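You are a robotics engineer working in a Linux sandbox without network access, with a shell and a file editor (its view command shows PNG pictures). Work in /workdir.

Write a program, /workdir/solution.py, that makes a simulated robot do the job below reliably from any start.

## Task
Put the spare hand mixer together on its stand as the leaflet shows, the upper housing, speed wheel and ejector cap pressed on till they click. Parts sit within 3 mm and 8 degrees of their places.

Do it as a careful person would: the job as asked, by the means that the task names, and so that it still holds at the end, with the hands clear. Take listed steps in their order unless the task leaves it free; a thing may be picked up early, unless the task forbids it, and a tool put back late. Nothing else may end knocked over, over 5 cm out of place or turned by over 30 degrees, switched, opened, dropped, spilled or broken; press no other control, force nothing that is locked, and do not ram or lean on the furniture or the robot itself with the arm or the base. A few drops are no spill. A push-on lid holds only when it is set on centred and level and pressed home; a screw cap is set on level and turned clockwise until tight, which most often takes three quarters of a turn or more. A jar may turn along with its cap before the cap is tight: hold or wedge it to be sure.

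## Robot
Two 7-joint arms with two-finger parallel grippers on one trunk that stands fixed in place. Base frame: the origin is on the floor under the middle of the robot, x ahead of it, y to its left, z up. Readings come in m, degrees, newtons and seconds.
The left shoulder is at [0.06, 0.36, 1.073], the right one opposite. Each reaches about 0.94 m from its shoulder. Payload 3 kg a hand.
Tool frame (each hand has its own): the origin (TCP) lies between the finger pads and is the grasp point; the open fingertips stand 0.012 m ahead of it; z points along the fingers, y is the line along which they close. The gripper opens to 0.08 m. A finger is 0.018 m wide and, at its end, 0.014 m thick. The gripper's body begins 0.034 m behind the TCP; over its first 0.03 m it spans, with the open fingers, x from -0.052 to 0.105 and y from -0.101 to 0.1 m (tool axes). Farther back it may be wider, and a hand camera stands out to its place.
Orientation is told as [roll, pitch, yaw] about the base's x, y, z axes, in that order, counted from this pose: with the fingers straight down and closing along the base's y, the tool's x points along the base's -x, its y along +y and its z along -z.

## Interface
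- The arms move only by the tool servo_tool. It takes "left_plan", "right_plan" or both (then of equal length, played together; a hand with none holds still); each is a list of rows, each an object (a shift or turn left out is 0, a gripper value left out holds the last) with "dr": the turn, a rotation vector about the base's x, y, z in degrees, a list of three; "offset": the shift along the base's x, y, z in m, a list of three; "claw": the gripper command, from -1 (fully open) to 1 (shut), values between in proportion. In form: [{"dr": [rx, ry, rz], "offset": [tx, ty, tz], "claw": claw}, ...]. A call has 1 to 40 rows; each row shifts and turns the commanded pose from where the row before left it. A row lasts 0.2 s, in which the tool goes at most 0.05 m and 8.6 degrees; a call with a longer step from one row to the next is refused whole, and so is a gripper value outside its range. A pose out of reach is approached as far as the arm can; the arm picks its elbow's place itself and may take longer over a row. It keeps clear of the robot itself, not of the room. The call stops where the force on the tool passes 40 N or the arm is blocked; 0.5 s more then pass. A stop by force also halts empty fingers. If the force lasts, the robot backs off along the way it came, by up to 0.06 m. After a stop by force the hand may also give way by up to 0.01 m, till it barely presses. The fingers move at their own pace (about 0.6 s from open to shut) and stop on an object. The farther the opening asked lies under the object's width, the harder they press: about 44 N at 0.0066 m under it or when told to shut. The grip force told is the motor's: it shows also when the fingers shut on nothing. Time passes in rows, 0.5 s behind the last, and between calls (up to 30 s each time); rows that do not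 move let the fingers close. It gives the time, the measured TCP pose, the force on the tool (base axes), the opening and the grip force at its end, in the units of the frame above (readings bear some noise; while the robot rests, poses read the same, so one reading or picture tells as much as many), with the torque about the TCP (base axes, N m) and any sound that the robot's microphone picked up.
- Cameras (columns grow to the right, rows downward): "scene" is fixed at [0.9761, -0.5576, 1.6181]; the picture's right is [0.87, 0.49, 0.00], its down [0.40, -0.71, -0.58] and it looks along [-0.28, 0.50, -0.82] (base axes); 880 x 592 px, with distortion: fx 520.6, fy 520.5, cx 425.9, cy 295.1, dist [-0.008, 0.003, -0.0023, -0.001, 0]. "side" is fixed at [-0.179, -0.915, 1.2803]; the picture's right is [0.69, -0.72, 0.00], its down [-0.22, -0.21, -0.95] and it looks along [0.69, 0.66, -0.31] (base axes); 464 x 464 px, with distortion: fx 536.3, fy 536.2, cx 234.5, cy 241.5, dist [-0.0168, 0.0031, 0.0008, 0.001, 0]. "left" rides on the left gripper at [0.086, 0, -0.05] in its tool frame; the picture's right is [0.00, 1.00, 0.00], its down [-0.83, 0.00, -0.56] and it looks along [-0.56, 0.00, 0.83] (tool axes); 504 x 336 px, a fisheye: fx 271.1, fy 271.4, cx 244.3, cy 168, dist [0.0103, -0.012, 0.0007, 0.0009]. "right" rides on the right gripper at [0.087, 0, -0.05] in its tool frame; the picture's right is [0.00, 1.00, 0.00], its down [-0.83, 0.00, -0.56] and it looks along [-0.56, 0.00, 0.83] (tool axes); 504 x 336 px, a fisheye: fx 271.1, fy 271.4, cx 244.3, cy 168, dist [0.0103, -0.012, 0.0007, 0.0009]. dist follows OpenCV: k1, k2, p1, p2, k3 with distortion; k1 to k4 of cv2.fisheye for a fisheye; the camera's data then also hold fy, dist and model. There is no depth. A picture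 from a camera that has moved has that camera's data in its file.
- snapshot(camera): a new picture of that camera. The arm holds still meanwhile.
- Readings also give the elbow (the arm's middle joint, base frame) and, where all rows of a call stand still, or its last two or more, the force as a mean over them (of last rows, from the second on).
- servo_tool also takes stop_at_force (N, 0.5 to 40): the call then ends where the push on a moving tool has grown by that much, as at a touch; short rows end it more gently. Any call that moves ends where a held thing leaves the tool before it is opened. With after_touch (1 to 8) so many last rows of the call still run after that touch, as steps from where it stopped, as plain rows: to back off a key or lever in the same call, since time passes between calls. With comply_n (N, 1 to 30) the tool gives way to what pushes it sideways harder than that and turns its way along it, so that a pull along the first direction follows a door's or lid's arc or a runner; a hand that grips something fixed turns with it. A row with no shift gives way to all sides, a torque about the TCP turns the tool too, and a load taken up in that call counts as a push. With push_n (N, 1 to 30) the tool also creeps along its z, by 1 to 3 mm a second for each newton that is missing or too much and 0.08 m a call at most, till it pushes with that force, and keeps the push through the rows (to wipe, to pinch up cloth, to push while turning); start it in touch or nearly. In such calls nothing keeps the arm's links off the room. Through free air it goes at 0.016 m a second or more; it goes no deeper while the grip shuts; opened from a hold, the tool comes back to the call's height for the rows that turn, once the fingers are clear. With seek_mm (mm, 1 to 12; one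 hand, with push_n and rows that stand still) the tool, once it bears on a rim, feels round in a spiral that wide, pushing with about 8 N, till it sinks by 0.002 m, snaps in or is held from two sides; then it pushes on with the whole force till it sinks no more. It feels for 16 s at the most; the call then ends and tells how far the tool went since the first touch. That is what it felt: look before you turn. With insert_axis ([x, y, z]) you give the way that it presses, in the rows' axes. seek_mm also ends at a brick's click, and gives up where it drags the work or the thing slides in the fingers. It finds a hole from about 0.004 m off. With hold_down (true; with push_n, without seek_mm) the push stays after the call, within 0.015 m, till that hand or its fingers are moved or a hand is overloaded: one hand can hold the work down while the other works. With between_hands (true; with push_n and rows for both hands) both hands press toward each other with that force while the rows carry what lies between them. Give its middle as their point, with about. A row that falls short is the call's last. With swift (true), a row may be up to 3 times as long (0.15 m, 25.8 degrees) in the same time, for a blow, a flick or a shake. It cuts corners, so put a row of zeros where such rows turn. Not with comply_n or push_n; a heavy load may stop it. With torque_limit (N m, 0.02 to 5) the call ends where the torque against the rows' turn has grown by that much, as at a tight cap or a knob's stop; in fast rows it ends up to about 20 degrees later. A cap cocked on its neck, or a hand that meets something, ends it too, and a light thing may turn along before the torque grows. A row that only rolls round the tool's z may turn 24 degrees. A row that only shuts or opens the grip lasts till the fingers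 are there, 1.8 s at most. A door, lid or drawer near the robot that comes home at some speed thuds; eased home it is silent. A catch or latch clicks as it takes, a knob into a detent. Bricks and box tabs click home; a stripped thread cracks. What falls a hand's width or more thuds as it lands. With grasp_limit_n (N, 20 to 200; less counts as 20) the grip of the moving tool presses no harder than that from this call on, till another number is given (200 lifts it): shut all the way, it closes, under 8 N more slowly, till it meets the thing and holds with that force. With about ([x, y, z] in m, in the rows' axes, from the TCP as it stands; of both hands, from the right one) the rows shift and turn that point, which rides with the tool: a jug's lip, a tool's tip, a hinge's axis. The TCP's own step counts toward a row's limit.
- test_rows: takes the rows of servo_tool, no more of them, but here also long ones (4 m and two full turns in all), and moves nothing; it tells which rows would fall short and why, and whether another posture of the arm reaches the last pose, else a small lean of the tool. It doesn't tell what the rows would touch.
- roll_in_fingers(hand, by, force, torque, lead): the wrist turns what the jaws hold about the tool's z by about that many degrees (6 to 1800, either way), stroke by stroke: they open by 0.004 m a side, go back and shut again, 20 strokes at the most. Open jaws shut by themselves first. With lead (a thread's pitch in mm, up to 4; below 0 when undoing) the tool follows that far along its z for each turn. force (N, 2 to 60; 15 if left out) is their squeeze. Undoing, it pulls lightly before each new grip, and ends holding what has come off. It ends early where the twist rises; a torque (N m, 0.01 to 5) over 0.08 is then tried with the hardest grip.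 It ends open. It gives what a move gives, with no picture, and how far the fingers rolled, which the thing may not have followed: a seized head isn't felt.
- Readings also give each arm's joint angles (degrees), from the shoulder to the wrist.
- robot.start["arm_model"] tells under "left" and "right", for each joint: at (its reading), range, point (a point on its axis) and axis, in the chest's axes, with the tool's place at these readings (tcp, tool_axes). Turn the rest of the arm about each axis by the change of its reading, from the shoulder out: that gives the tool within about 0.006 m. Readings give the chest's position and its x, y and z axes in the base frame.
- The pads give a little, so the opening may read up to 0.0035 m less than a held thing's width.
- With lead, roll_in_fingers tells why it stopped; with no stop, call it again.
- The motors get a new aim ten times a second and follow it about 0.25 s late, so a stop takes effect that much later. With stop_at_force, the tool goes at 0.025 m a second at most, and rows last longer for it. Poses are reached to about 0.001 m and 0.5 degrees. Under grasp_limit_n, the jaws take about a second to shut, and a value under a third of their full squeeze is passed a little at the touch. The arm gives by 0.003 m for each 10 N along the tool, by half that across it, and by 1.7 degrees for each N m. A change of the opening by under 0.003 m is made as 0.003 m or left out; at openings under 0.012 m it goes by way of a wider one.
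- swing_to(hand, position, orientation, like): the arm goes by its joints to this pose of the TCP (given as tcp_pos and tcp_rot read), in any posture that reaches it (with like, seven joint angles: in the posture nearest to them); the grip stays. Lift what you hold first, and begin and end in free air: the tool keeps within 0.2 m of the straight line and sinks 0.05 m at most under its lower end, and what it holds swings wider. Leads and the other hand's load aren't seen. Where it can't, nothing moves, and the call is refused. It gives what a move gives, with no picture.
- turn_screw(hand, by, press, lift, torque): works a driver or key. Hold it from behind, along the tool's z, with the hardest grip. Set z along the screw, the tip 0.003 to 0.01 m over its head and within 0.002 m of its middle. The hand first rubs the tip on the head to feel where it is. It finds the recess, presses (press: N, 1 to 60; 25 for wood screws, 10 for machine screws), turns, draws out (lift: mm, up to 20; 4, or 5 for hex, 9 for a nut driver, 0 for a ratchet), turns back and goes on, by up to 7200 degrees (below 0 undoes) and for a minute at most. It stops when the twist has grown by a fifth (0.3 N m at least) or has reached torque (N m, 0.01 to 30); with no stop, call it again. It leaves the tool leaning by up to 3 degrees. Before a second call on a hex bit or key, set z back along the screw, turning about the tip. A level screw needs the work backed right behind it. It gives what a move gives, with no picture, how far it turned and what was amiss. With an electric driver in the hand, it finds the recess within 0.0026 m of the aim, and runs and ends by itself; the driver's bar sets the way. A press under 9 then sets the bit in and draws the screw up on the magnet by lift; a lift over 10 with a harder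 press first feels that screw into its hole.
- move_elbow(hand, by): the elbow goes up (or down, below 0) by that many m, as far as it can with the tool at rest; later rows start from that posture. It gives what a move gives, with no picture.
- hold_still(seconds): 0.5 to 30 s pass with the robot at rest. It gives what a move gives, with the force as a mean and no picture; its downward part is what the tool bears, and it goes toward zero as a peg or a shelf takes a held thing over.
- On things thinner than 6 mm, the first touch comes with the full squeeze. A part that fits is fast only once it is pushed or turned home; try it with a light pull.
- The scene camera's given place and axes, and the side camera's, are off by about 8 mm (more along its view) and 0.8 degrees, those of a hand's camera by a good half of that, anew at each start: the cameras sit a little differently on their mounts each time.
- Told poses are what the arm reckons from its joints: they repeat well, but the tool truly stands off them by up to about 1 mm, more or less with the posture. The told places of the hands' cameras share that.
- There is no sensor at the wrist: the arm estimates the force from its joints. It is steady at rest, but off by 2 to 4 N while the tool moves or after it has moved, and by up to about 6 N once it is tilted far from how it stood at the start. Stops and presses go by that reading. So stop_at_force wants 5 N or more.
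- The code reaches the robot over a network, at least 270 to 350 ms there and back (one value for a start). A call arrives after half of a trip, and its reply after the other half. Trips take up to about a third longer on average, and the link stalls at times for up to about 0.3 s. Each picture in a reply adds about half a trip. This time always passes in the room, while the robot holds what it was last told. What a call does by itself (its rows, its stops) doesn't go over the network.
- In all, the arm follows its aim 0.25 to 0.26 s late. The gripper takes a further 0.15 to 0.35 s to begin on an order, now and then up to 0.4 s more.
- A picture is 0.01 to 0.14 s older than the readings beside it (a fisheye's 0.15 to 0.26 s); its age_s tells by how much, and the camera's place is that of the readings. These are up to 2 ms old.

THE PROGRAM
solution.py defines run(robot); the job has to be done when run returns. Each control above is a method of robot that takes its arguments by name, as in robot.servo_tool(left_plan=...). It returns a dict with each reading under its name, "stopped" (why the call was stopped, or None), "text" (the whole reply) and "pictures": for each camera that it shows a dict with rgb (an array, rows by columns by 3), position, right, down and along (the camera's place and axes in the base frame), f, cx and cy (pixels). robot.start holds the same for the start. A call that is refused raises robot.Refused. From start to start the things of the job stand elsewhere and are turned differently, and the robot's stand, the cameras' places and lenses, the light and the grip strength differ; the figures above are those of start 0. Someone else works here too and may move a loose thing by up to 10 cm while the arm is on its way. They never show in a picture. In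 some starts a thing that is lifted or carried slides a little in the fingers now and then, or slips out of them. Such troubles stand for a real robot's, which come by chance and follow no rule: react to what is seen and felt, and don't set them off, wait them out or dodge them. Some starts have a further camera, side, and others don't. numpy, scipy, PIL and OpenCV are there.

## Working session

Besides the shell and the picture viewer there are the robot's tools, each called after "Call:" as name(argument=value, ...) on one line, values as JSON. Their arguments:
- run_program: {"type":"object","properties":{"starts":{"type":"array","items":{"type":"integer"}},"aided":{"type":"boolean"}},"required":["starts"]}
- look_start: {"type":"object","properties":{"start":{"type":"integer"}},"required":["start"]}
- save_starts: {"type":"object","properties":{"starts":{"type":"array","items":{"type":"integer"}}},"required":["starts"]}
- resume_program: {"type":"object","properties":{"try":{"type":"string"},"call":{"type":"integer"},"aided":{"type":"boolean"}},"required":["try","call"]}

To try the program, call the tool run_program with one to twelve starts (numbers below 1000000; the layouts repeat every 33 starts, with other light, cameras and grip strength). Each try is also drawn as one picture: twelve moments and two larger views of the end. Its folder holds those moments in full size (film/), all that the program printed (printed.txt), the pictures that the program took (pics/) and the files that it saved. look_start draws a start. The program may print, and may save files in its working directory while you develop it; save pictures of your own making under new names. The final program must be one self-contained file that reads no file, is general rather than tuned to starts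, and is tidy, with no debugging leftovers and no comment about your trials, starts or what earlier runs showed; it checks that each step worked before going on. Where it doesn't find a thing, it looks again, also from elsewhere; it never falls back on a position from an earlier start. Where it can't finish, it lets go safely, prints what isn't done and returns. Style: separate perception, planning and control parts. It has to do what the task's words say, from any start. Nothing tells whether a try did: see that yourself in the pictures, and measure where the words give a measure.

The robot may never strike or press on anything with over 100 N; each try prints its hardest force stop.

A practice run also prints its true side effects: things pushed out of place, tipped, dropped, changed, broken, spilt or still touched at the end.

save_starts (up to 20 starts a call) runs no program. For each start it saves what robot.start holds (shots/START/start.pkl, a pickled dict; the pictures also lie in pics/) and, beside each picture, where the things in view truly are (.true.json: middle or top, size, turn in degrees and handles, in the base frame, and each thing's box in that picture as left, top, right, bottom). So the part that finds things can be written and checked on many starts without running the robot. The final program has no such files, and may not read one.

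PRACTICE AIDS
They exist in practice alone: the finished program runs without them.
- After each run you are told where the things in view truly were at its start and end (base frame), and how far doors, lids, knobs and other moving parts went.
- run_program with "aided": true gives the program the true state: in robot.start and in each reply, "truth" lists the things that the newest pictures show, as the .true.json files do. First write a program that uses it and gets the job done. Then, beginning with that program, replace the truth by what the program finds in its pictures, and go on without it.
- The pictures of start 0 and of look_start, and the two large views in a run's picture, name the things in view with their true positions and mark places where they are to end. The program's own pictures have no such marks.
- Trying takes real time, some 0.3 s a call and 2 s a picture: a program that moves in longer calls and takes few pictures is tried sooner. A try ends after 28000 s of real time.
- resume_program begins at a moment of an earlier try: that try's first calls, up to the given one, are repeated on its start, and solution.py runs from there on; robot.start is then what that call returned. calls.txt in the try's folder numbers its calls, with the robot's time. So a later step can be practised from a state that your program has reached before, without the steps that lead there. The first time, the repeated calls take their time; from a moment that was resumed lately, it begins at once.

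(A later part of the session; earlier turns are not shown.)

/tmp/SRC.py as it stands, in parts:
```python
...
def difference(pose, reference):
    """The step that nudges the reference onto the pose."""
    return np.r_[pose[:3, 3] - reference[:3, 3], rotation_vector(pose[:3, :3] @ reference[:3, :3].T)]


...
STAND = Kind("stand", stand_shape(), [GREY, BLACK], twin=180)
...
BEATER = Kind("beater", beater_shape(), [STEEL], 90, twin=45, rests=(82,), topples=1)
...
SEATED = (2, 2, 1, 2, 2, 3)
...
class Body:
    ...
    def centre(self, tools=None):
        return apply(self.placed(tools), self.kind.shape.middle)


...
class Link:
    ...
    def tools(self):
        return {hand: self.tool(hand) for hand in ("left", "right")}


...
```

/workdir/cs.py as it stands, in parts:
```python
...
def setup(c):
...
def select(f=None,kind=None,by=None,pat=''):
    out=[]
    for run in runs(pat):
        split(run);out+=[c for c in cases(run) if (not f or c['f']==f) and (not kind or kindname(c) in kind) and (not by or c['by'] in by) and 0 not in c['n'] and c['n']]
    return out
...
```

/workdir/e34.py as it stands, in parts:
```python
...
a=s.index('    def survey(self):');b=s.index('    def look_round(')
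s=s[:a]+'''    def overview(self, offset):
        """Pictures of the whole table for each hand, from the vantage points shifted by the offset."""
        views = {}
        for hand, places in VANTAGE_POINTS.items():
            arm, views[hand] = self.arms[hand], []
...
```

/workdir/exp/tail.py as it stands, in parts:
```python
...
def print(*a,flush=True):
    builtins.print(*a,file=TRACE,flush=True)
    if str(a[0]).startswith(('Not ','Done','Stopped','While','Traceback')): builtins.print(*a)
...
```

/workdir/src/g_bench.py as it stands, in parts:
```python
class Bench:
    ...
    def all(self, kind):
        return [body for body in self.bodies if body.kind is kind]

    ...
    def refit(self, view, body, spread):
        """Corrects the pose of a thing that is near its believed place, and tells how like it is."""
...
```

```bash
cd /workdir && cat src/i_control.py
```

```text
# ======================================================================================
# Control
# ======================================================================================


class Setback(Exception):
    """Something did not go as planned; the step is taken up again from what is seen."""


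class Failure(Exception):
    """The job cannot go on."""


class Link:
    """The robot's latest readings, and the calls that renew them."""

    def __init__(self, robot):
        self.robot, self.reading = robot, robot.start
        self.clicked = False    # whether a catch has been heard since this was last cleared

    def call(self, control, **arguments):
        try:
            self.reading = getattr(self.robot, control)(**arguments)
        except self.robot.Refused as refusal:
            raise Setback(f"a move was refused: {refusal}") from refusal
        heard = self.reading["text"].partition("heard:")[2].partition("\n")[0]
        self.clicked |= "snap" in heard or "click" in heard
        return self.reading["stopped"]

    def tool(self, hand):
        pose = shift(*1000 * np.array(self.reading[hand + "_tcp_pos"]))
        pose[:3, :3] = Rotation.from_euler("xyz", self.reading[hand + "_tcp_rot"], degrees=True).as_matrix()
        return pose @ FINGERS_DOWN

    @property
    def tools(self):
        return {hand: self.tool(hand) for hand in ("left", "right")}


class Arm:
    """Moves one hand, and takes pictures with its camera."""

    TOUCH = 7.0     # N
    EMPTY = 1.2     # the opening below which nothing is between the fingers
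    STILL = {"offset": [0.0, 0.0, 0.0]}

    def __init__(self, link, hand, bench):
        self.link, self.hand, self.bench = link, hand, bench
        start = link.robot.start
        chest = shift(*1000 * np.array(start["chest position"]))
        chest[:3, :3] = np.transpose(start["chest axes"])
        self.planner = Planner(bench, Linkage(start["arm_model"][hand], chest))
        self.camera = Camera(start["pictures"][hand], hand, self.pose)
        self.rest = pointing(430, 430 if hand == "left" else -430, bench.level + 280)
        self.load = self.grasp = None

    @property
    def pose(self):
        return self.link.tool(self.hand)

    @property
    def opening(self):
        return 1000 * self.link.reading[self.hand + "_gripper_width"]

    @property
    def joints(self):
        return np.array(self.link.reading[self.hand + "_joint angles"])

    def look(self):
        picture = self.link.robot.snapshot(camera=self.hand)["pictures"][self.hand]
        return View(picture, self.camera, self.link.tools, self.opening)

    def servo(self, rows, **options):
        stopped = self.link.call("servo_tool", **{self.hand + "_plan": rows}, **options)
        self.check_load("left the tool" in (stopped or ""))
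        return stopped

    def check_load(self, gone=False):
        """Raises a setback if the part is out of the fingers, or hangs in them in another way than before."""
        if self.load and (gone or self.opening < self.grasp.width - max(3.5, 0.3 * self.grasp.width)):
            name = self.load.kind.name
            self.link.call("servo_tool", **{self.hand + "_plan": [{"claw": 1.0}, self.STILL, self.STILL]})
            if self.opening < self.EMPTY:
                self.bench.lose(self.load, self.link.tools)
                self.load = None
            self.grasp = self.grasp._replace(width=self.opening, use=TO_FREE)
            raise Setback(f"the {name} has slipped in the fingers" if self.load else f"the {name} has slipped out")

    def follow(self, poses, pace=40.0, opening=None, rest=0, **options):
        """Moves through the poses by at most pace mm a row, from where the tool is; tells why it stopped."""
        rows = []
        for start, end in zip([self.pose, *poses], poses):
            step = difference(end, start)
            count = int(max(np.linalg.norm(step[:3]) / pace, np.linalg.norm(step[3:]) / 7.5)) + 1
            rows += [{"offset": list(step[:3] / count / 1000), "dr": list(step[3:] / count)} for _ in range(count)]
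        rows += [self.STILL] * rest
        if opening is not None:
            rows[0]["claw"] = 1 - opening / 40
        for first in range(0, len(rows), 40):
            stopped = self.servo(rows[first:first + 40], **options)
            if stopped:
                return stopped
        return None

    def set_opening(self, opening):
        self.servo([{"claw": 1 - opening / 40}])

    def travel(self, goal, opening=None, hands=()):
        """Goes to a pose in free air, over whatever stands in between, and comes to rest."""
        boxes = hand_boxes(max(self.opening, opening or 0))
        if self.load:
            boxes = np.concatenate([boxes, load_box(self.load.kind, self.load.pose)])
        for _ in range(2):
            if np.linalg.norm(difference(goal, self.pose)[[0, 1, 3, 4, 5]]) < 15:
                poses = [goal]
            else:
                far = np.linalg.norm((goal - self.pose)[:2, 3]) > 80 and not self.load
                floor = self.bench.level + (115 if far else 20)
                poses = self.planner.route(self.joints, self.pose, goal, boxes, floor, hands)
            stopped = self.follow(poses, 35, opening, rest=3)
            if stopped:
                break
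            if np.linalg.norm(difference(goal, self.pose)) < 4:
                return
        self.planner.failures.append(goal)
        raise Setback(f"the {self.hand} hand did not get to where it was sent ({stopped or 'out of reach'})")

    def settle(self, goal, pace=10.0):
        """Goes straight to a pose close by, to within the arm's fineness."""
        for _ in range(3):
            if self.follow([goal], pace, rest=2):
                raise Setback(f"the {self.hand} hand met something")
            if np.linalg.norm(difference(goal, self.pose)) < 0.8:
                break

    def feel(self, goal, pace=2.0, expected=np.inf):
        """Goes slowly toward a pose until it touches, and tells how far it has left to go.

        The force reading is rough, so a touch that comes sooner than expected has to come twice.
        """
        way, short = unit(goal[:3, 3] - self.pose[:3, 3]), np.inf
        for _ in range(3):
            self.follow([shift(*way * (way @ (goal - self.pose)[:3, 3])) @ self.pose], pace, rest=1,
                        stop_at_force=self.TOUCH)
            before, short = short, way @ (goal - self.pose)[:3, 3]
            if short < expected or short > before - 1.5:
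                break
            self.follow([shift(*-3 * way) @ self.pose], rest=1)
        return short

    def lift(self, height, pace=12.0):
        if self.follow([shift(z=height) @ self.pose], pace, rest=3):
            raise Setback(f"the {self.hand} hand was held back")

    def back_away(self, way=45.0):
        self.follow([self.pose @ shift(z=-way)], 12, rest=3)

    def press(self, force):
        """Pushes straight down with this force for a moment."""
        self.servo([self.STILL] * 12, push_n=force, insert_axis=[0, 0, -1])
        self.servo([self.STILL] * 2)

    def take(self, part, grasp, target):
        """Goes in along the fingers and shuts them on the part, which they centre and square."""
        self.settle(target @ shift(z=-22))
        short = self.feel(target, 4, 2.5)
        trace("at part", short, difference(self.pose, target))  # DEV
        if short > 2.5:
            self.planner.failures.append(target)
            self.back_away()
            raise Setback(f"the fingers met something over the {part.kind.name}")
        self.set_opening(0)
        found, (less, more) = self.opening, {TO_MOVE: (5, 4), TO_FREE: (80, 6)}.get(grasp.use, (3.3, 2))
        if not max(self.EMPTY, grasp.width - less) < found < grasp.width + more:
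            self.planner.failures.append(target)
            self.set_opening(grasp.approach_opening)
            self.back_away()
            raise Setback(f"the fingers shut to {found:.1f} mm on the {part.kind.name}, not {grasp.width:.1f} mm")
        actual = inverse(self.pose) @ part.placed(self.link.tools)
        ideal = min((inverse(spin @ grasp.pose) for spin in part.kind.spins[:1 if grasp.use == TO_FREE else None]),
                    key=lambda pose: np.linalg.norm(difference(pose, actual)))
        offset = difference(actual @ inverse(ideal), np.eye(4)) * [1, 0, 1, 0, 1, 0]
        part.pose, part.carrier, part.height = nudged(np.eye(4), offset) @ inverse(grasp.pose), self.hand, None
        self.load, self.grasp = part, grasp._replace(width=found)
        trace("gripped", found, grasp.width, offset)  # DEV

    def release(self):
        """Lets go, and backs away along the fingers."""
        part, self.load = self.load, None
        part.pose, part.carrier = part.placed(self.link.tools), None
        self.set_opening(self.grasp.release_opening)
        self.back_away()

    def nudge(self, start, end):
        """Pinches what it has just let go once more, moves it a little, and lets go again."""
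        self.settle(start @ shift(z=-22))
        if self.feel(start, 4, 2.5) < 2.5:
            self.set_opening(0)
            trace("  pinched", self.opening, difference(self.pose, start))  # DEV
            self.follow([end], 1, rest=3)
            trace("  nudged", difference(end, start), difference(self.pose, end), self.link.reading[self.hand + "_contact_force"])  # DEV
            self.set_opening(self.grasp.release_opening)
        self.back_away()

    def park(self):
        if distance(self.pose, self.rest) > 20:
            self.travel(self.rest)
```

```bash
cd /workdir && cat src/g_bench.py; cat z12.py; ls runs | tail -30
```

```text
class Bench:
    """What is known about the things on the table."""

    SURE, DOUBTFUL = 0.4, 0.22      # the likeness from which a thing counts as seen, and below which it does not

    def __init__(self):
        self.level = TABLE_HEIGHT
        self.bodies = []
        self.missing = []       # parts that have to be searched for, each where it was last believed to be
        self.finds = []         # the kind and the place of all that searches have turned up since the last grip

    def all(self, kind):
        return [body for body in self.bodies if body.kind is kind]

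    def loose(self, kind):
        return [body for body in self.all(kind) if body.carrier is None]

    def goal(self, step):
        return self.all(step.parent)[0].placed() @ step.seat

    def free_sockets(self):
        """The places on the drying board that are made for a beater, less those where one is known to stand."""
        return [spot for spot in apply(self.all(BOARD)[0].pose, BOARD_SOCKETS)
                if all(np.linalg.norm(spot - other.pose[:3, 3]) > 30 for other in self.loose(BEATER))]

    def lose(self, body, tools=None):
        """Notes that a part's place is no longer known."""
        if body in self.bodies:
            self.bodies.remove(body)
            self.missing.append(Body(body.kind, body.placed(tools)))

    def regain(self, missing, body):
        self.missing.remove(missing)
        self.bodies.append(body)
        self.finds.append((body.kind, body.centre()))

    def discover(self, views, kind):
        """Looks in the views for one more thing of this kind, where such things stand at first."""
        board = self.all(BOARD)[0] if kind in BOARD_WARE else None
        level = self.level + (BOARD_TOP if board else 0)
        guesses = []
        for view in views:
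            if kind is BEATER:
                spots = self.free_sockets()
            else:
                spots = colour_spots(view, kind, level, [body for body in self.bodies if body is not board])
            if board:
                spots = [spot for spot in spots if board.kind.shape.spans(apply(inverse(board.pose), spot))]
            guesses.append(recognise(view, kind, spots[:3], level, self.bodies))
        poses = distinct(kind, [guess.pose @ twin for guess in guesses if guess for twin in kind.look_alikes])
        trials = [self.trial(views, Body(kind, pose, spread=LEANING if kind is BEATER else RESTING)) for pose in poses]
        value, body = max(trials, key=worth, default=(0.0, None))
        self.dbg = [round(t[0], 2) for t in sorted(trials, key=worth)[::-1]]  # DEV
        if value < (self.SURE if kind.shape.radius < 120 else self.DOUBTFUL):
            return None
        self.bodies.append(body)
        return body

    def trial(self, views, body):
        """Fits a guessed body to the views; tells how much speaks for it, and the body."""
        value = match_all(views, body, self.bodies) * body.kind.odds(body.pose)
        if body.kind in (CAP, DIAL):
            value *= 0.5 + 0.5 * right_way_up(views, body)
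        return value * (1 if self.bears(body) else 0.6) * (1 - self.buried(body)) ** 2, body

    def buried(self, body):
        """The share of the body that is inside other things."""
        points = apply(body.pose, body.kind.shape.cloud[::len(body.kind.shape.cloud) // 100 + 1])
        inside = [other.kind.shape.encloses(apply(inverse(other.placed()), points))
                  for other in self.bodies if other is not body and not other.held]
        return np.any(inside, axis=0).mean()

    def has_room(self, part, pose):
        """Tells whether a part on the table can slide to a pose without running into anything."""
        here, there = (apply(place, part.kind.shape.cloud) for place in (part.pose, pose))
        others = self.cloud(without=[part])
        tree = KDTree(others[others[:, 2] > here[:, 2].min() + 3])
        gaps = [tree.query(here + share * (there - here), distance_upper_bound=6)[0].min()
                for share in (0, 0.3, 0.65, 1)]
        return (here[:, 2].min() < self.level + 25 and there[:, 0].min() > WORK_AREA[0, 0] + 25
                and min(gaps[1:]) >= min(gaps[0], 5))

    def bears(self, body):
        """Tells whether the body rests on the table or on something else, rather than floats or sinks in."""
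        points = apply(body.pose, body.kind.shape.cloud)
        height = points[:, 2].min() - self.level
        if height < 3 or not self.bodies:
            return abs(height) < 3
        supports = self.cloud(self.all(UPPER) if lean(body.pose) > 30 else ())     # nothing stays lying on its dome
        return KDTree(supports).query(points)[0].min() < 6.5

    def traces(self, views, kind, centre, reach):
        """The places within reach of the centre where a thing of this kind may be, the likeliest first."""
        low, high = (np.r_[centre[:2] + sign * reach, self.level + z] for sign, z in ((-1, 0), (1, 170)))
        volume = ColourVolume(views, kind.colours[:1], self.bodies, self.level, low, high, 3.0)
        spots = volume.spots(12 if kind is BEATER else max(4, 0.28 * kind.shape.radius))
        pages = [KDTree(apply(leaflet.pose, LEAFLET.shape.cloud)) for leaflet in self.all(LEAFLET)]
        return [spot for spot in spots if spot[2] - self.ground(spot, kind.shape.radius) < kind.shape.radius + 20
                and all(page.query(spot)[0] > 25 for page in pages)]

    def ground(self, point, reach):
        """The height of the highest thing within reach of the plumb line under a point."""
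        cloud = self.cloud()
        under = (np.linalg.norm(cloud[:, :2] - point[:2], axis=1) < reach) & (cloud[:, 2] < point[2])
        return cloud[under, 2].max(initial=self.level)

    def cloud(self, without=()):
        """Points on all things that are not held."""
        return np.concatenate([apply(body.placed(), body.kind.shape.cloud)
                               for body in self.bodies if not body.held and body not in without])

    def retrieve(self, views, kind, spot, guesses):
        """The best trial of a thing of this kind that lies near the spot in whatever way, or in a guessed pose."""
        shape, reach, random = kind.shape, 1.6 * kind.shape.radius + 8, np.random.default_rng(0)
        cell, level, slack = reach / 60 + 0.5, self.ground(spot + 5 * UP, 6), 5 + shape.radius / 4
        volume = ColourVolume(views, kind.colours, self.bodies, self.level, spot - reach, spot + reach, cell)
        poses, patches = distinct(kind, volume.poses(shape, spot)), volume.spots(0.4 * shape.radius)
        spots = [spot, *(patch for patch in patches[:1] if np.linalg.norm(patch - spot) > slack)]

        def best_of(poses, reach, count):
            bodies = [Body(kind, pose, spread=TUMBLED) for pose in poses]
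            bodies.sort(key=lambda body: -converge(views, body, self.bodies, reach) * kind.odds(body.pose))
            return [self.trial(views, Body(kind, pose, spread=TUMBLED))
                    for pose in distinct(kind, [body.pose for body in bodies])[:count]]

        trials = best_of(guesses, (5, 5, 3), 4) + best_of(poses, (6, 6, 6), 8)
        trials += best_of([pose for rest in kind.ways_to_lie() for pose in swivelled(kind, rest, spots, level)],
                          (slack, slack, 2), 8)
        for _ in range(3):
            leaders = distinct(kind, [body.pose for _, body in sorted(trials, key=worth, reverse=True)])[:3]
            trials += best_of([varied for pose in leaders for varied in variations(kind, pose, random)], (6, 6, 6), 8)
        value, body = max(trials, key=worth)
        self.dbg = [(round(t[0], 2), round(lean(t[1].pose))) for t in sorted(trials, key=worth)[::-1][:5]];self.trials = trials  # DEV
        body.strayed = True
        if kind in (SPRING, BRUSH) and lean(body.pose) > 90:    # these are the same upside down
            body.pose = body.pose @ shift(*shape.middle) @ turn(x=180) @ shift(*-shape.middle)
        if kind.period == 0:
            body.pose = body.pose @ turn(z=np.degrees(np.arctan2(body.pose[2, 1], body.pose[2, 0])))
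        self.lay_flat(views, body, level)
        return value * (0.88 if len(views) < 2 else 1), body

    def trust(self, body):
        """A factor on a find's worth, which falls with each time that the like was found there in vain."""
        near = 0.5 * body.kind.shape.radius + 12
        in_vain = sum(np.linalg.norm(centre - body.centre()) < near for kind, centre in self.finds if kind is body.kind)
        return 0.88 ** in_vain ** 2

    def lay_flat(self, views, body, level):
        """Puts a thing that nearly rests on the level in one of its ways exactly so, if the views agree."""
        kind, found, centre = body.kind, body.pose, body.centre()
        ups = [(rest @ spin)[2, :3] for rest in kind.ways_to_lie() for spin in kind.spins]
        up = found[:3, :3] @ max(ups, key=lambda up: up @ found[2, :3])
        angle = angle_between(up, UP)
        flat = kind.laid(shift(*centre) @ turn(*unit(np.cross(up, UP)) * angle) @ shift(*-centre) @ found, level)
        if angle < min(18, 300 / kind.shape.radius) and abs(apply(flat, kind.shape.middle)[2] - centre[2]) < 5:
            before, body.pose = match_all(views, body, self.bodies), flat
            if match_all(views, body.believe(RESTING), self.bodies) < before - 0.08:
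                body.pose = found
            elif lean(body.pose) < 1:
                body.stand_at(level)

    def anchor(self, views, showing):
        """Finds the large things, each in the views that show it, and calibrates on them; tells whether it could."""
        for _ in range(2):
            self.bodies.clear()
            anchors = [self.discover(its_views, kind) for kind, its_views in showing.items()]
            if None in anchors:
                return False
            self.calibrate(views, anchors)
        return True

    def calibrate(self, views, anchors):
        """Fits the cameras' mounts, and the table's height, to large things that are seen from several places."""
        unknowns = [*{view.camera: None for view in views}, *anchors]
        for anchor in anchors:
            anchor.believe((20, 20, 10, 0.05, 0.05, 20))
        pads = [(view, finger) for view in views for finger in view.fingers]
        sightings = [(view, anchor) for view in views for anchor in anchors if Edges(view, anchor).in_sight > 0.4]
        solve([Edges(*pad).match(2) for pad in pads]
              + [aligned(view, anchor, self.bodies, 15)[1] for view, anchor in sightings], unknowns, 3)
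        fit(pads + sightings, unknowns, self.bodies, (4, 3, 2, 2, 2))
        level = np.mean([anchor.pose[2, 3] for anchor in anchors])
        if abs(level - self.level) > 2.5:
            self.level = level
        for anchor in anchors:
            anchor.stand_at(self.level).believe((20, 20, 0.05, 0.02, 0.02, 20))
        fit(pads + sightings, unknowns, self.bodies, (2, 2))

    def refind(self, view, body):
        """Finds a resting thing anew near its believed place; it is left as it was if it is not there."""
        believed, kind = body.pose, body.kind
        body.believe(LEANING if kind in (BEATER, WHEEL) or lean(believed) > 3 else RESTING)
        value = (match_wires if kind is BEATER and lean(believed) < 10 else match_resting)(view, body, self.bodies)
        self.dbg = [round(value, 2)]  # DEV
        if value < 0.3:
            body.pose = believed
            return False
        if kind.period == 0 and lean(believed) <= 3:
            body.pose = body.pose @ turn(z=heading(inverse(body.pose) @ believed))
        return True

    def refit(self, view, body, spread):
        """Corrects the pose of a thing that is near its believed place, and tells how like it is."""
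        believed = body.pose
        if Edges(view, body, self.bodies).in_sight < 0.15:
            return 0.0
        body.believe(spread)
        value = best_match(view, body, [body.resting_pose()], self.bodies, 5)
        self.dbg = [round(value, 2)]  # DEV
        if value < 0.3:
            body.pose = believed
        return value

    def leans(self, view, beater, seat):
        """Finds how a beater stands in its socket, and tells whether it leans on the socket's wall."""
        stand, believed, angles = beater.carrier, beater.carrier.pose, np.linspace(-2.4, 2.4, 5)
        poses = [seat @ turn(*vector) for vector in product(angles, angles, (-6, 0, 6))]
        self.refit(view, stand, SEATED)         # for this view alone, to take up the camera's own errors
        best_match(view, beater.believe(SOCKETED), poses, self.bodies, 1, 5)
        poses = [beater.pose @ turn(*vector) for vector in product((-1, 0, 1), repeat=2)]
        value = best_match(view, beater, poses, self.bodies, 1, len(poses))
        stand.pose = believed
        self.dbg = [round(value, 2), beater.placed()[:2, 2] * 57.3]  # DEV
        return value > 0.3 and lean(beater.pose) > 1.1

    def refit_held(self, view, part, spread, rolls=(0,)):
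        """Corrects the pose of a part in the fingers, where it can shift, swing, and maybe roll about its own axis."""
        tool, others = view.tools[part.carrier], [body for body in self.bodies if body is not part]
        level = Body(None, upright(tool @ turn(z=90), tool[2, 3]) @ turn(z=90))
        results = []
        for slide, roll in product((0, 5, 14), rolls):
            pinch = Body(None, np.eye(4), level, spread)
            seen = Body(part.kind, inverse(level.pose) @ tool @ part.pose @ turn(z=roll), pinch)
            if slide:
                solve([aligned(view, seen, others, slide)[1]], [pinch])
            fit([(view, seen)], [pinch], others)
            surprise = np.sum((difference(pinch.pose, np.eye(4)) / spread) ** 2)
            doubt = 0.008 * slide + 0.002 * abs(roll) + min(0.015 * surprise, 0.08)
            results.append((likeness([view], seen, others) - doubt, seen))
        value, seen = max(results, key=lambda result: result[0])
        self.dbg = [round(value, 2), difference(seen.carrier.pose, np.eye(4))]  # DEV
        if value >= 0.25:
            part.pose = inverse(tool) @ seen.placed()
from cs import *
S=pickle.load(open('/tmp/lean.pkl','rb'));R=[]
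for c,i,t in S:
    bench,V,A=setup(c);v=V[0];st=bench.all(STAND)[0];b=bench.bodies[i];seat=shift(102,28*np.sign(b.pose[1,3]),20)@turn(z=heading(b.pose))
    r=bench.leans(v,b,seat);R.append((t['tilt'],lean(b.pose),r,bench.dbg[0]))
r=np.array(R);u,l=r[r[:,0]==0],r[r[:,0]>=2];print(np.sort(u[:,1])[-5:],np.sort(l[:,1])[:6],r[r[:,0]==1],r[:,3].min())
034_start5
034_start57
035_start1
035_start12
035_start24
035_start420
035_start453
035_start5
035_start7
035_start9
036_start24
036_start420
036_start453
036_start57
037_start433
037_start434
037_start435
037_start436
037_start437
037_start438
037_start439
037_start440
037_start441
037_start442
037_start443
037_start444
038_start11
038_start3
038_start441
038_start443
```

```bash
cd /workdir && cat cs.py; cat z10.py; ls runs/038_start3; grep -n "leans\|nudged\|pinched\|== beater\|down\|confirm beater\|in hand" runs/038_start3/trace.txt | tail -45 | cut -c1-220
```

```text
"""offline perception cases"""
from dev import *
import replay,os,functools
K={k.name:k for k in list(globals().values()) if isinstance(k,Kind)}
@functools.lru_cache(1)
def getlog(run): return replay.log(run)
def cases(run):
    f=open(f'runs/{run}/cases.pkl','rb');C=[]
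    while True:
        try: c=pickle.load(f);c['run']=run;C.append(c)
        except Exception: return C
def runs(pat=''): return [r for r in sorted(os.listdir('runs')) if pat in r and os.path.exists(f'runs/{r}/cases.pkl')]
def kindname(c):
    a=c['args'][0];return c['st']['bodies'][a[1]][0] if a[0]=='body' else a[1]
def setup(c):
    st=c['st'];bench=Bench();bench.level=st['level']
    B=[Body(K[n],p) for n,p,*_ in st['bodies']]
    for b,(n,p,ca,h,s) in zip(B,st['bodies']): b.carrier=B[ca] if isinstance(ca,int) else ca;b.height=h;b.strayed=s
    bench.bodies=B;bench.missing=[Body(K[n],p) for n,p in st['missing']];V=[]
    for n,(told,pose,tint) in zip(c['n'],c['cams']):
        h,r,rd=pickle.load(open(f"runs/{c['run']}/shots/{n}.pkl",'rb'))
        cam=Camera(r['pictures'][h],h,np.eye(4));cam.told,cam.pose,cam.table_tint=told,pose,tint
        v=View(r['pictures'][h],cam,rd_tools(rd),1000*rd[h+'_gripper_width']);v.truth=r.get('truth') or [];v.rgb=r['pictures'][h]['rgb'];v.n=n;V.append(v)
    A=[B[a[1]] if a[0]=='body' else Body(K[a[1]],a[2]) if a[0]=='loose' else K[a[1]] if a[0]=='kind' else a[1] for a in c['args']]
    return bench,V,A
def err(b,V):
    T=V[-1].tools;c=b.centre(T);ts=[t for v in V for t in v.truth if KIND.get(t['name']) is b.kind]
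    if not ts: return np.full(3,np.nan),np.nan
    t=min(ts,key=lambda t:np.linalg.norm(1000*np.array(t['centre'])-c));return c-1000*np.array(t['centre']),t.get('tilt',0)
def crop(v,c,r,k):
    p=v.project(np.array([c],float))[0];R=int(r*v.scale(np.array(c,float)))
    x,y=p.round().astype(int);im=np.pad(v.rgb,((300,300),(300,300),(0,0)))[y+300-R:y+300+R,x+300-R:x+300+R]
    im=cv2.resize(bright(im,.8),(k,k),interpolation=cv2.INTER_CUBIC);return np.ascontiguousarray(im[::-1,::-1])
def split(run):
    if os.path.exists(f'runs/{run}/shots'): return
    os.makedirs(f'runs/{run}/shots');rd=None
    for n,(name,k,r) in enumerate(replay.log(run)):
        if 'left_tcp_pos' in r: rd={a:b for a,b in r.items() if a.startswith(('left_','right_'))}
        if name=='snapshot': pickle.dump((k['camera'],dict(pictures={k['camera']:r['pictures'][k['camera']]},truth=r.get('truth')),rd),open(f'runs/{run}/shots/{n}.pkl','wb'))
def select(f=None,kind=None,by=None,pat=''):
    out=[]
    for run in runs(pat):
        split(run);out+=[c for c in cases(run) if (not f or c['f']==f) and (not kind or kindname(c) in kind) and (not by or c['by'] in by) and 0 not in c['n'] and c['n']]
    return out
def tag(c): return f"{c['run'][1:3]}_{c['run'][9:]}:{c['n'][-1]}"
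from cs import *
import sys
C=[]
for pat in ('025_','026_','027_','028_','030_'): C+=select('refit',['beater'],['confirm'],pat)
for pat in ('035_','036_'): C+=select('refit',['stand'],['leans'],pat)
seen=set();S=[]
for c in C:
    if (c['run'],c['n'][0]) in seen: continue
    seen.add((c['run'],c['n'][0]))
    bench,V,A=setup(c);v=V[0];st=bench.all(STAND)[0]
    ts=[t for t in v.truth if t['name']=='spare beater'];B=[b for b in bench.all(BEATER) if b.carrier is st]
    if not ts or not B or angle_between(v.tools['right'][:3,2],-UP)<70: continue
    T=v.tools['right'];b=min(B,key=lambda b:np.linalg.norm(np.cross(b.centre()-T[:3,3],T[:3,2])))
    t=min(ts,key=lambda t:np.linalg.norm(1000*np.array(t['centre'])-b.centre()))
    S.append((c,bench.bodies.index(b),t))
pickle.dump(S,open('/tmp/lean.pkl','wb'));print(len(S))
calls.txt
cases.pkl
film
film.png
log.pkl
pics
printed.txt
solution.py
trace.txt
10:[20]   in hand 0.50 [-0.2  0.  -0.3  0.3  0.   0. ] err[-0.9 -0.4 -0.8] yaw-0 lean0/1
12:[24] down [0. 0.] -0.85 [ 0.2  0.1 -0.8  0.2 -0.1  0.2] [-1.0, -1.1, 1.9]
23:[37] put down 6.08 0.00 [ 670. -530.  740.] 0.00 [-0.1 -0.1 -1. ]
24:[40]   in hand 0.22 [ 0.7  2.1  1.3  2.6 -3.1  0.7] err[ 2.5 -2.8  1.4] yaw-1 lean0/8
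35:[71]   in hand 0.72 [ 0.3 -0.2 -0.1  0.2  0.2 -0.1] err[-0.2 -0.  -1.1] yaw-0 lean0/0
36:[77] down [0. 0.] 1.15 [-0.2  0.8  1.2  0.3  0.2 -0.1] [1.0, 0.5, -1.5]
40:[82] == beater 294.90
50:[92] == beater 336.60
59:[113]   in hand 0.56 [ 1.1 -0.   0.2  0.2 -1.   0.5] err[0.2 0.5 0.4] yaw0 lean1/2
64:[127]   in hand 0.55 [ 2.5  0.2  1.   0.3 -1.8  0.6] err[-0.6  0.9 -0.9] yaw1 lean2/2
65:[131] down [0. 0.] -0.91 [-0.1  1.5 -0.9  0.1 -0.1 -0. ] [0.5, 4.6, 0.4]
66:[135]   leans 0.68 [0.2 0.3] err[ 0.2 -0.6  0.3] yaw0 lean0/0
67:[135]   confirm beater 0.62 [-1.1 -2.9 -1.4 -0.6 -0.   2.2] err[-2.7 -0.1 -1.6] yaw1 lean1/0
68:[135] == beater 509.10
80:[146] == beater 553.70
88:[162]   in hand 0.59 [ 1.3  0.1  0.4  0.  -0.2  0.5] err[-0.1 -0.1 -0. ] yaw0 lean1/2
93:[174]   in hand 0.56 [ 2.  -0.1  1.2  0.2  0.8 -0.4] err[-0.4  1.1 -1.4] yaw1 lean1/1
94:[181] down [0. 0.] -0.82 [-0.1  1.7 -0.8  0.3 -0.4 -0. ] [-1.5, 3.9, 1.2]
95:[185]   leans 0.68 [-1.4  1.4] err[-2.2  0.4 -0.8] yaw-0 lean2/0
96:[189]   pinched 4.50 [-0.4  0.2  0.7  0.1 -0.2 -0.1]
97:[190]   nudged [ 1.2 -1.2  0.6  1.3  1.4  0.3] [-0.3  0.4  0.1  0.1 -0.1  0.2] [-0.5, 1.5, -1.0]
98:[193]   leans 0.66 [-1.6  2. ] err[-2.7  2.2 -0.9] yaw-0 lean3/0
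99:[196]   pinched 4.50 [ 0.3 -0.1  0.7  0.   0.1 -0.4]
100:[197]   nudged [ 1.6 -1.8  0.7  2.1  1.5 -1.8] [-0.3  0.2  0.  -0.  -0.2  0.1] [-0.8, 2.1, -0.5]
101:[200]   leans 0.66 [-2.   4.2] err[-3.2  0.8 -0.8] yaw0 lean5/3
102:[203]   pinched 4.50 [-0.1 -0.1  0.6 -0.1  0.4  0.2]
103:[204]   nudged [-0.5 -2.6 -0.2  2.9 -0.1  1.6] [ 0.2  0.3  0.6  0.2 -0.2 -0. ] [0.4, 0.4, 0.2]
104:[207]   leans 0.76 [-2.4  0.2] err[-0.  -0.9 -0. ] yaw0 lean2/3
105:[212]   pinched 4.50 [-0.2  0.7  1.1  0.2  0.1  0. ]
106:[213]   nudged [ 1.7 -0.4 -0.2  0.2  2.5  1.1] [ 0.3  0.3  1.2  0.2 -0.2  0.4] [-3.0, 1.2, 4.2]
107:[216]   leans 0.74 [-0.2  2.7] err[-0.3  0.2 -0.1] yaw1 lean3/2
108:[219]   pinched 4.50 [ 0.  -0.3 -0.1  0.2  0.2  0. ]
109:[220]   nudged [ 1.1 -3.5  0.6  3.9  1.6  1.5] [ 0.1  0.8 -0.2 -0.1  0.  -0.3] [-1.0, 1.8, -3.3]
110:[223]   leans 0.66 [-1.5  4.7] err[-2.9  1.5 -1. ] yaw0 lean5/3
111:[223]   confirm beater 0.59 [-0.4 -2.6  0.6 -0.4 -1.  -0.4] err[-2.6 -2.8  0.4] yaw1 lean1/3
113:[226]   confirm beater 0.63 [-1.6 -2.1  0.4 -0.4 -0.   1.9] err[ 0.2 -1.8  0.3] yaw3 lean0/3
```

```bash
cd /workdir && cat exp/tail.py | head -120; grep -n "SOCKETED\|^SEATED\|^SETTLED\|^LEANING" src/*.py | head
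```

```text
# ---- development only ----
import pickle,builtins
TRACE=open('trace.txt','w')
def print(*a,flush=True):
    builtins.print(*a,file=TRACE,flush=True)
    if str(a[0]).startswith(('Not ','Done','Stopped','While','Traceback')): builtins.print(*a)
np.set_printoptions(suppress=True,precision=1,linewidth=220,legacy='1.25')
KIND={'mixer stand':STAND,'drying board':BOARD,'lower mixer housing':LOWER,'upper mixer housing':UPPER,'mixer motor':MOTOR,'worm wheel':WHEEL,'brush holder':BRUSH,'speed switch':SWITCH,'ejector yoke':YOKE,'ejector spring':SPRING,'ejector cap':CAP,'speed wheel':DIAL,'spare beater':BEATER}
class Spy:
    now=None
    def __init__(s,robot):
        s.robot=robot;s.start=robot.start;s.Refused=robot.Refused;s.n=0;s.truth={};s.last=robot.start;s.f=open('log.pkl','wb');s.note('start',{},robot.start);Spy.now=s
    def note(s,name,k,r):
        pickle.dump((name,k,dict(r)),s.f);s.f.flush()
        new={}
        for t in r.get('truth') or []: new.setdefault(t['name'],[]).append(t)
        s.truth.update(new)
        if 'left_tcp_pos' in r: s.last=r
        if name!='start':
            t=r['text']
            if r.get('stopped') and 'as was asked' not in r['stopped']: print(f'    [{s.n}] STOP',r['stopped'][:160])
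            for l in t.split('\n'):
                if l.startswith('heard') or 'out of reach' in l or 'short' in l: print(f'    [{s.n}]',l[:160])
    job=None;plan=None
    def drop(s,k):
        if not OPT.get('drop') or not s.job: return
        if s.plan is None:
            s.rng=np.random.default_rng(int(abs(s.start['left_tcp_pos'][0])*1e5)+OPT.get('seed',0));s.calls={}
            s.plan={i:(0 if s.rng.random()<.2 else 1+(i>11)*int(s.rng.random()<.4)*4,s.rng.random()) for i in range(14) if (i in OPT['drop'] if isinstance(OPT['drop'],list) else s.rng.random()<OPT['drop'])}
        left=s.job.steps_left()
        for h,a in s.job.arms.items():
            rows=k.get(h+'_plan')
            if rows and a.load and left and len(k)==1 and any(any(r.get('offset',[0])) for r in rows):
                i=STEPS.index(left[0]);c=s.calls[i]=s.calls.get(i,-1)+1
                if i in s.plan and c>=OPT.get('call',s.plan[i][0]):
                    moving=[j for j,r in enumerate(rows) if any(r.get('offset',[0]))];j=moving[int(OPT.get('row',s.plan.pop(i)[1])*len(moving))]
                    rows=[dict(r) for r in rows[:min(j+3,40)]];rows[j]['claw']=1-min(80,a.opening+7)/40;k[h+'_plan']=rows
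                    print('    TEST DROP',a.load.kind.name,'call',c,'row',j,'of',len(moving));return True
    def __getattr__(s,name):
        def call(**k):
            fake=s.drop(k) if name=='servo_tool' else None
            r=getattr(s.robot,name)(**k);s.n+=1
            if fake: r=dict(r);r['stopped']='(test) the held thing left the tool'
            s.note(name,k,r);return r
        return call
def trace(*a):
    out=[];spy=Spy.now
    for x in a:
        if isinstance(x,Body):
            L=Link.__new__(Link);L.reading=spy.last;T=L.tools;c=x.centre(T);P=x.placed(T)
            ts=[t for n,l in spy.truth.items() if KIND.get(n) is x.kind for t in l]
            if ts:
                t=min(ts,key=lambda t:np.linalg.norm(1000*np.array(t['centre'])-c))
                out.append(f"err{(c-1000*np.array(t['centre']))} yaw{wrap(heading(P)-t['yaw'],x.kind.period) if x.kind.period else 0:.0f} lean{lean(P):.0f}/{t.get('tilt')}")
            else: out.append(f'at{c} yaw{heading(P):.0f} lean{lean(P):.0f}')
        elif isinstance(x,(float,np.floating)): out.append(f'{x:.2f}')
        elif isinstance(x,list) and x and isinstance(x[0],(float,np.floating)): out.append(str([round(float(v),2) for v in x]))
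        else: out.append(str(x))
    print(f'[{spy.n}]',*out,flush=True)
_run=run
def restore(job,st):
    K={k.name:k for k in globals().values() if isinstance(k,Kind)}
    B=[Body(K[n],p) for n,p,*_ in st['bodies']]
    for b,(n,p,c,h,*x) in zip(B,st['bodies']): b.carrier=B[c] if isinstance(c,int) else c;b.height=h;b.strayed=bool(x and x[0])
    job.bench.bodies[:]=B;job.bench.level=st['level'];job.seated={STEPS[j]:B[i] for j,i in (st['seated'].items() if 'seated' in st else enumerate(st['done']))}
    job.bench.missing=[Body(K[n],p) for n,p in st.get('missing',[])]
    for a,d in zip(job.arms.values(),st['arms']):
        a.camera.told,a.camera.pose,a.camera.table_tint=d['told'],d['pose'],d['tint'];a.load=None if d['load'] is None else B[d['load']];a.grasp=d['grasp'] and Grasp(*d['grasp'])
def run(robot):
    import os,re
    m=re.search(r'start(\d+)',os.getcwd());OPT.update(OPT.get('plans',{}).get(int(m[1]) if m else getattr(robot,'number',None),{}))
    if OPT.get('only'): OPT['skip']=[i for i in range(14) if i not in OPT['only']]
    Job.PATIENCE=OPT.get('patience',Job.PATIENCE)
    if OPT.get('skip'):
        Job.steps_left=lambda job:[s for i,s in enumerate(STEPS) if s not in job.seated and i not in OPT['skip']]
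    spy=Spy(robot);init=Job.__init__
    def hook(job,*a): init(job,*a);spy.job=job
    Job.__init__=hook
    if OPT.get('resume'):
        st=pickle.load(open(f'/workdir/states/{OPT["resume"]}.pkl','rb'));spy.start=st['start'];spy.last=st['reading']
        def survey(job): restore(job,st);job.link.reading=st['reading']
        Job.survey=survey
    if OPT.get('high'):
        feel=Arm.feel
        def f(arm,goal,pace=2.0,expected=np.inf):
            h={BEATER:15,SPRING:10,YOKE:6}.get(arm.load.kind,0) if arm.load and expected==np.inf else 0
            return feel(arm,shift(z=h)@goal,pace,expected)+h
        Arm.feel=f
    if OPT.get('drop'):
        OPT.setdefault('skip',[]);asm=Job.assemble;sv=Job.survey
        Job.steps_left=lambda job:[s for i,s in enumerate(STEPS) if s not in job.seated and i not in OPT['skip']]
        def assemble(job):
            while True:
                try: return asm(job)
                except Failure as f:
                    i=STEPS.index(job.steps_left()[0]);print('Not solved:',i,f)
                    if i in(0,9,12,13) or any(a.load for a in job.arms.values()): raise
                    OPT['skip']+=[i]+[8]*(i==7);job.bench.missing.clear();Job.survey=lambda job:None
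        Job.assemble=assemble
    if OPT.get('shove'):
        fe=Job.fetch;done=set()
        def fetch(job,step):
            for p in job.bench.loose(step.kind):
                if p.strayed and lean(p.pose)>20 and step not in done:
                    done.add(step);job.shove(p,job.strategy(step));job.bench.lose(p);raise Setback('test shove')
            return fe(job,step)
        Job.fetch=fetch
    if OPT.get('until'):
        adv=Job.advance
        def advance(job,step):
            if STEPS.index(step)>=OPT['until']: raise Failure('test ends')
            adv(job,step)
        Job.advance=advance
    try: _run(spy)
    except Exception:
        import traceback;print(traceback.format_exc())
src/c_shapes.py:217:LEANING = (20, 20, 0.1, 1, 1, 20)
src/c_shapes.py:218:SETTLED = (2, 2, 0.1, 0.05, 0.05, 2)
src/c_shapes.py:219:SEATED = (2, 2, 1, 2, 2, 3)
src/c_shapes.py:220:SOCKETED = (0.4, 0.4, 0.3, 2, 2, 5)
src/g_bench.py:221:        best_match(view, beater.believe(SOCKETED), poses, self.bodies, 1, 5)
```

```bash
cd /workdir && export OMP_NUM_THREADS=1 OPENBLAS_NUM_THREADS=1 && cat src/e_fit.py && cat > z13.py <<'E'
from cs import *
C=select('refit',['stand'],['leans'],'038_start3');seen=set();ims=[]
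for c in C:
    if c['n'][0] in seen: continue
    seen.add(c['n'][0])
    bench,V,A=setup(c);v=V[0];st=bench.all(STAND)[0]
    B=[b for b in bench.all(BEATER) if b.carrier is st];T=v.tools['right'];b=min(B,key=lambda b:np.linalg.norm(np.cross(b.centre()-T[:3,3],T[:3,2])))
    p=st.pose;val=bench.refit(v,st,SEATED);print(c['n'],round(val,2),difference(st.pose,p),T[:3,2],T[:3,3])
    ims.append(v.rgb)
cv2.imwrite('view/a.png',cv2.resize(np.vstack([np.hstack(ims[:2]),np.hstack(ims[2:4])]),None,fx=1.5,fy=1.5)[:,:,::-1])
E
python z13.py
```

```text
class Edges:
    """The edges of a body that a view shows, and where the picture has them."""

    def __init__(self, view, body, others=(), most=3000):
        self.view, self.body = view, body
        pose, shape = body.placed(view.tools), body.kind.shape
        facing = shape.edges_seen_from(apply(inverse(pose), view.eye))
        points, tangents, weights, outward = (values[::len(values) // most + 1] for values in facing)
        keep = ~shape.hides(apply(inverse(pose), view.eye), points)
        whole = weights[keep].sum()
        keep &= view.shows(view.project(apply(pose, points)))
        for blocker in (*others, *view.fingers):
            if blocker is not body:
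                back = inverse(blocker.placed(view.tools))
                keep[keep] = ~blocker.kind.shape.hides(apply(back, view.eye), apply(back @ pose, points[keep]))
        self.points, self.in_sight = points[keep], weights[keep].sum() / (whole + 1e-9)
        world = apply(pose, self.points)
        self.pixels = view.project(world)
        run = view.project(world + 0.5 * tangents[keep] @ pose[:3, :3].T) - self.pixels
        self.weights = weights[keep] * np.minimum(1, np.linalg.norm(run, axis=1) * shape.spacing / 1.5)
        self.along = unit(run)
        self.across = self.along[:, ::-1] * [1, -1]
        out = view.project(world + 0.5 * outward[keep] @ pose[:3, :3].T) - self.pixels
        self.inward = -self.across * np.sign(np.sum(out * self.across, axis=1, keepdims=True))
        self.found, self.trust = np.zeros(len(world)), np.zeros(len(world))

    def mean(self, values):
        return np.tensordot(self.weights.astype(np.float32), values, 1) / (self.weights.sum() + 1e-3)

    def strengths(self, offsets):
        """How sharply the colour changes across each edge point, at these offsets in pixels."""
        ends = np.r_[offsets - 0.25, offsets[-1] + 0.25]
        line = self.pixels[:, None] + ends[None, :, None] * self.across[:, None]
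        profile = sum(sample(self.view.light, line + k * self.along[:, None]) for k in (-1.2, 0, 1.2)) / 3
        gain = 255 / GAMMA * (profile.mean(axis=1, keepdims=True) + 0.005) ** (1 / GAMMA - 1)
        return np.linalg.norm(np.diff(profile, axis=1) * gain, axis=2) * 2 / self.view.grain

    def match(self, reach):
        """Picks the likeliest picture edge within reach pixels of each point."""
        if len(self.points):
            offsets = np.arange(-np.ceil(reach) - 0.5, np.ceil(reach) + 0.75, 0.5)
            strength = self.strengths(offsets)
            before, middle, after = strength[:, :-2], strength[:, 1:-1], strength[:, 2:]
            crest = (middle >= before) & (middle > after)
            value = crest * middle ** 2 / (middle ** 2 + 25) * middle ** 0.25
            best = np.argmax(value * np.exp(-(offsets[1:-1] / reach) ** 2), axis=1)
            a, b, c, crest = (v[np.arange(len(best)), best] for v in (before, middle, after, crest))
            self.found = offsets[1:-1][best] + 0.25 * crest * (a - c) / np.minimum(a - 2 * b + c, -1e-6)
            self.trust = crest * b ** 2 / (b ** 2 + 25)
        return self

    def assume(self, pixel_shift):
        self.found, self.trust = self.across @ pixel_shift, np.ones(len(self.points))
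        return self

    def scores(self, reach, by_colour=True):
        """The evidence for the edges, and for the body's colour inside them, under each shift of the picture."""
        def windows(image, pixels, *layer):
            column, row = (np.round(pixels).astype(int) + MARGIN - reach).T
            return sliding_window_view(image, (2 * reach + 1,) * 2, axis=(-2, -1))[(*layer, row, column)]

        direction = np.round(np.arctan2(self.across[:, 1], self.across[:, 0]) / np.pi * 8).astype(int) % 8
        scores = self.mean(windows(self.view.ridges, self.pixels, direction))
        if by_colour:
            mask = np.pad(self.view.coloured(self.body.kind.colours), MARGIN)
            inside, outside = (self.mean(windows(mask, self.pixels + k * self.inward)) for k in (2, -2))
            scores = scores + 0.4 * inside - 0.2 * outside
        return scores

    def misses(self):
        """The distances in pixels to the matched edges, the points, and the distances' slopes by them."""
        world = apply(self.body.placed(self.view.tools), self.points)
        moved = self.view.project(world + np.r_[np.zeros((1, 3)), 0.1 * np.eye(3)][:, None])
        offset = np.sum((moved - self.pixels) * self.across, axis=2)
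        return offset[0] - self.found, world, (offset[1:] - offset[0]).T / 0.1

    def support(self):
        """The share of the edges that the picture confirms; many edges of one direction count for less."""
        self.match(2)
        weights = self.weights / np.sqrt(np.abs(self.across @ self.across.T) ** 16 @ self.weights + 1e-6)
        return float(weights @ (self.trust * np.exp(-(self.found / 1.2) ** 2)) / (weights.sum() + 1e-3))

    def likeness(self):
        """From 0 to 1: how well the picture shows this body here, by its edges and its colours."""
        colours, rim = self.body.kind.colours, self.inward.any(axis=1)
        if self.weights.sum() < 5 or not rim.any():
            return 0.0
        if STEEL in colours:
            return self.support()
        inside, outside = (sample(self.view.coloured(colours), (self.pixels + k * self.inward)[None])[0]
                           for k in (2, -4))
        within = self.view.covered([self.body])
        beyond = rim & (sample(within, (self.pixels - 4 * self.inward)[None])[0] == 0)
        spill = outside[beyond].mean() if beyond.any() else 0.0
        return float(self.support() * min(1.0, self.mean(inside) / 0.6) * min(1.0, 1.3 - spill))


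def pose_slopes(slopes, points, body, tools):
    """The slopes of picture distances by a shift and a turn of the body in its frame."""
    origin, axes = body.placed(tools)[:3, 3], body.frame(tools)[:3, :3]
    return np.c_[slopes @ axes, np.radians(np.cross(points - origin, slopes)) @ axes]


def solve(matched, unknowns, tolerance=100.0):
    """Moves the unknown bodies and cameras so that the edges come to lie where they were found."""
    slot = {unknown: slice(6 * i, 6 * i + 6) for i, unknown in enumerate(unknowns)}
    firmness = np.concatenate([unknown.spread ** -2 for unknown in unknowns])
    for _ in range(3):
        normal = np.diag(firmness)
        pull = firmness * np.concatenate([difference(u.prior, u.pose) for u in unknowns])
        for edges in matched:
            miss, world, slopes = edges.misses()
            jacobian = np.zeros((len(miss), len(pull)))
            body, view = edges.body, edges.view
            for unknown, sign in ((body, 1), (body.carrier, 1), (view.camera, -1), (view.sway, -1)):
                if unknown in slot:
                    jacobian[:, slot[unknown]] = sign * pose_slopes(slopes, world, unknown, view.tools)
            weight = edges.weights * edges.trust / (1 + (miss / tolerance) ** 2) ** 2
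            normal += jacobian.T @ (jacobian * weight[:, None])
            pull -= jacobian.T @ (weight * miss)
        step = np.linalg.solve(normal, pull)
        for unknown in unknowns:
            unknown.pose = nudged(unknown.pose, step[slot[unknown]])


def fit(sightings, unknowns, others=(), reaches=(4, 3, 2, 2)):
    """Matches and solves the (view, body) sightings in turn, each time within fewer pixels."""
    for reach in reaches:
        solve([Edges(view, body, others).match(reach) for view, body in sightings], unknowns, 0.35 * reach)


def peak(scores):
    """The shift at which a square of scores is highest, and that score."""
    row, column = np.unravel_index(np.argmax(scores), scores.shape)
    return np.array([column, row]) - len(scores) // 2, scores[row, column]
[135] 0.65 [-2.91  2.35 -2.29  0.46 -0.    0.05] [ 0.18  0.98 -0.11] [ 780.97 -255.04  811.75]
[185] 0.43 [-2.7  -0.55 -1.96  0.24  1.46  0.04] [-0.01  1.   -0.07] [ 734.1  -255.79  808.62]
[193] 0.42 [-2.42 -1.35 -1.27  0.52  1.65 -0.05] [-0.    1.   -0.09] [ 733.89 -254.52  811.91]
[200] 0.43 [-2.62 -1.56 -1.71  0.28  2.05  0.01] [-0.    1.   -0.09] [ 733.53 -254.5   811.67]
[207] 0.56 [-2.21  1.68 -1.51  0.6  -0.03 -0.14] [-0.    1.   -0.08] [ 733.46 -254.07  811.87]
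[216] 0.6 [-2.29  1.84 -1.5   0.72  0.07 -0.06] [-0.01  1.   -0.09] [ 734.03 -254.51  811.13]
[223] 0.43 [-2.48 -1.46 -1.41  0.52  1.72 -0.03] [ 0.    1.   -0.09] [ 733.71 -254.22  812.07]
```

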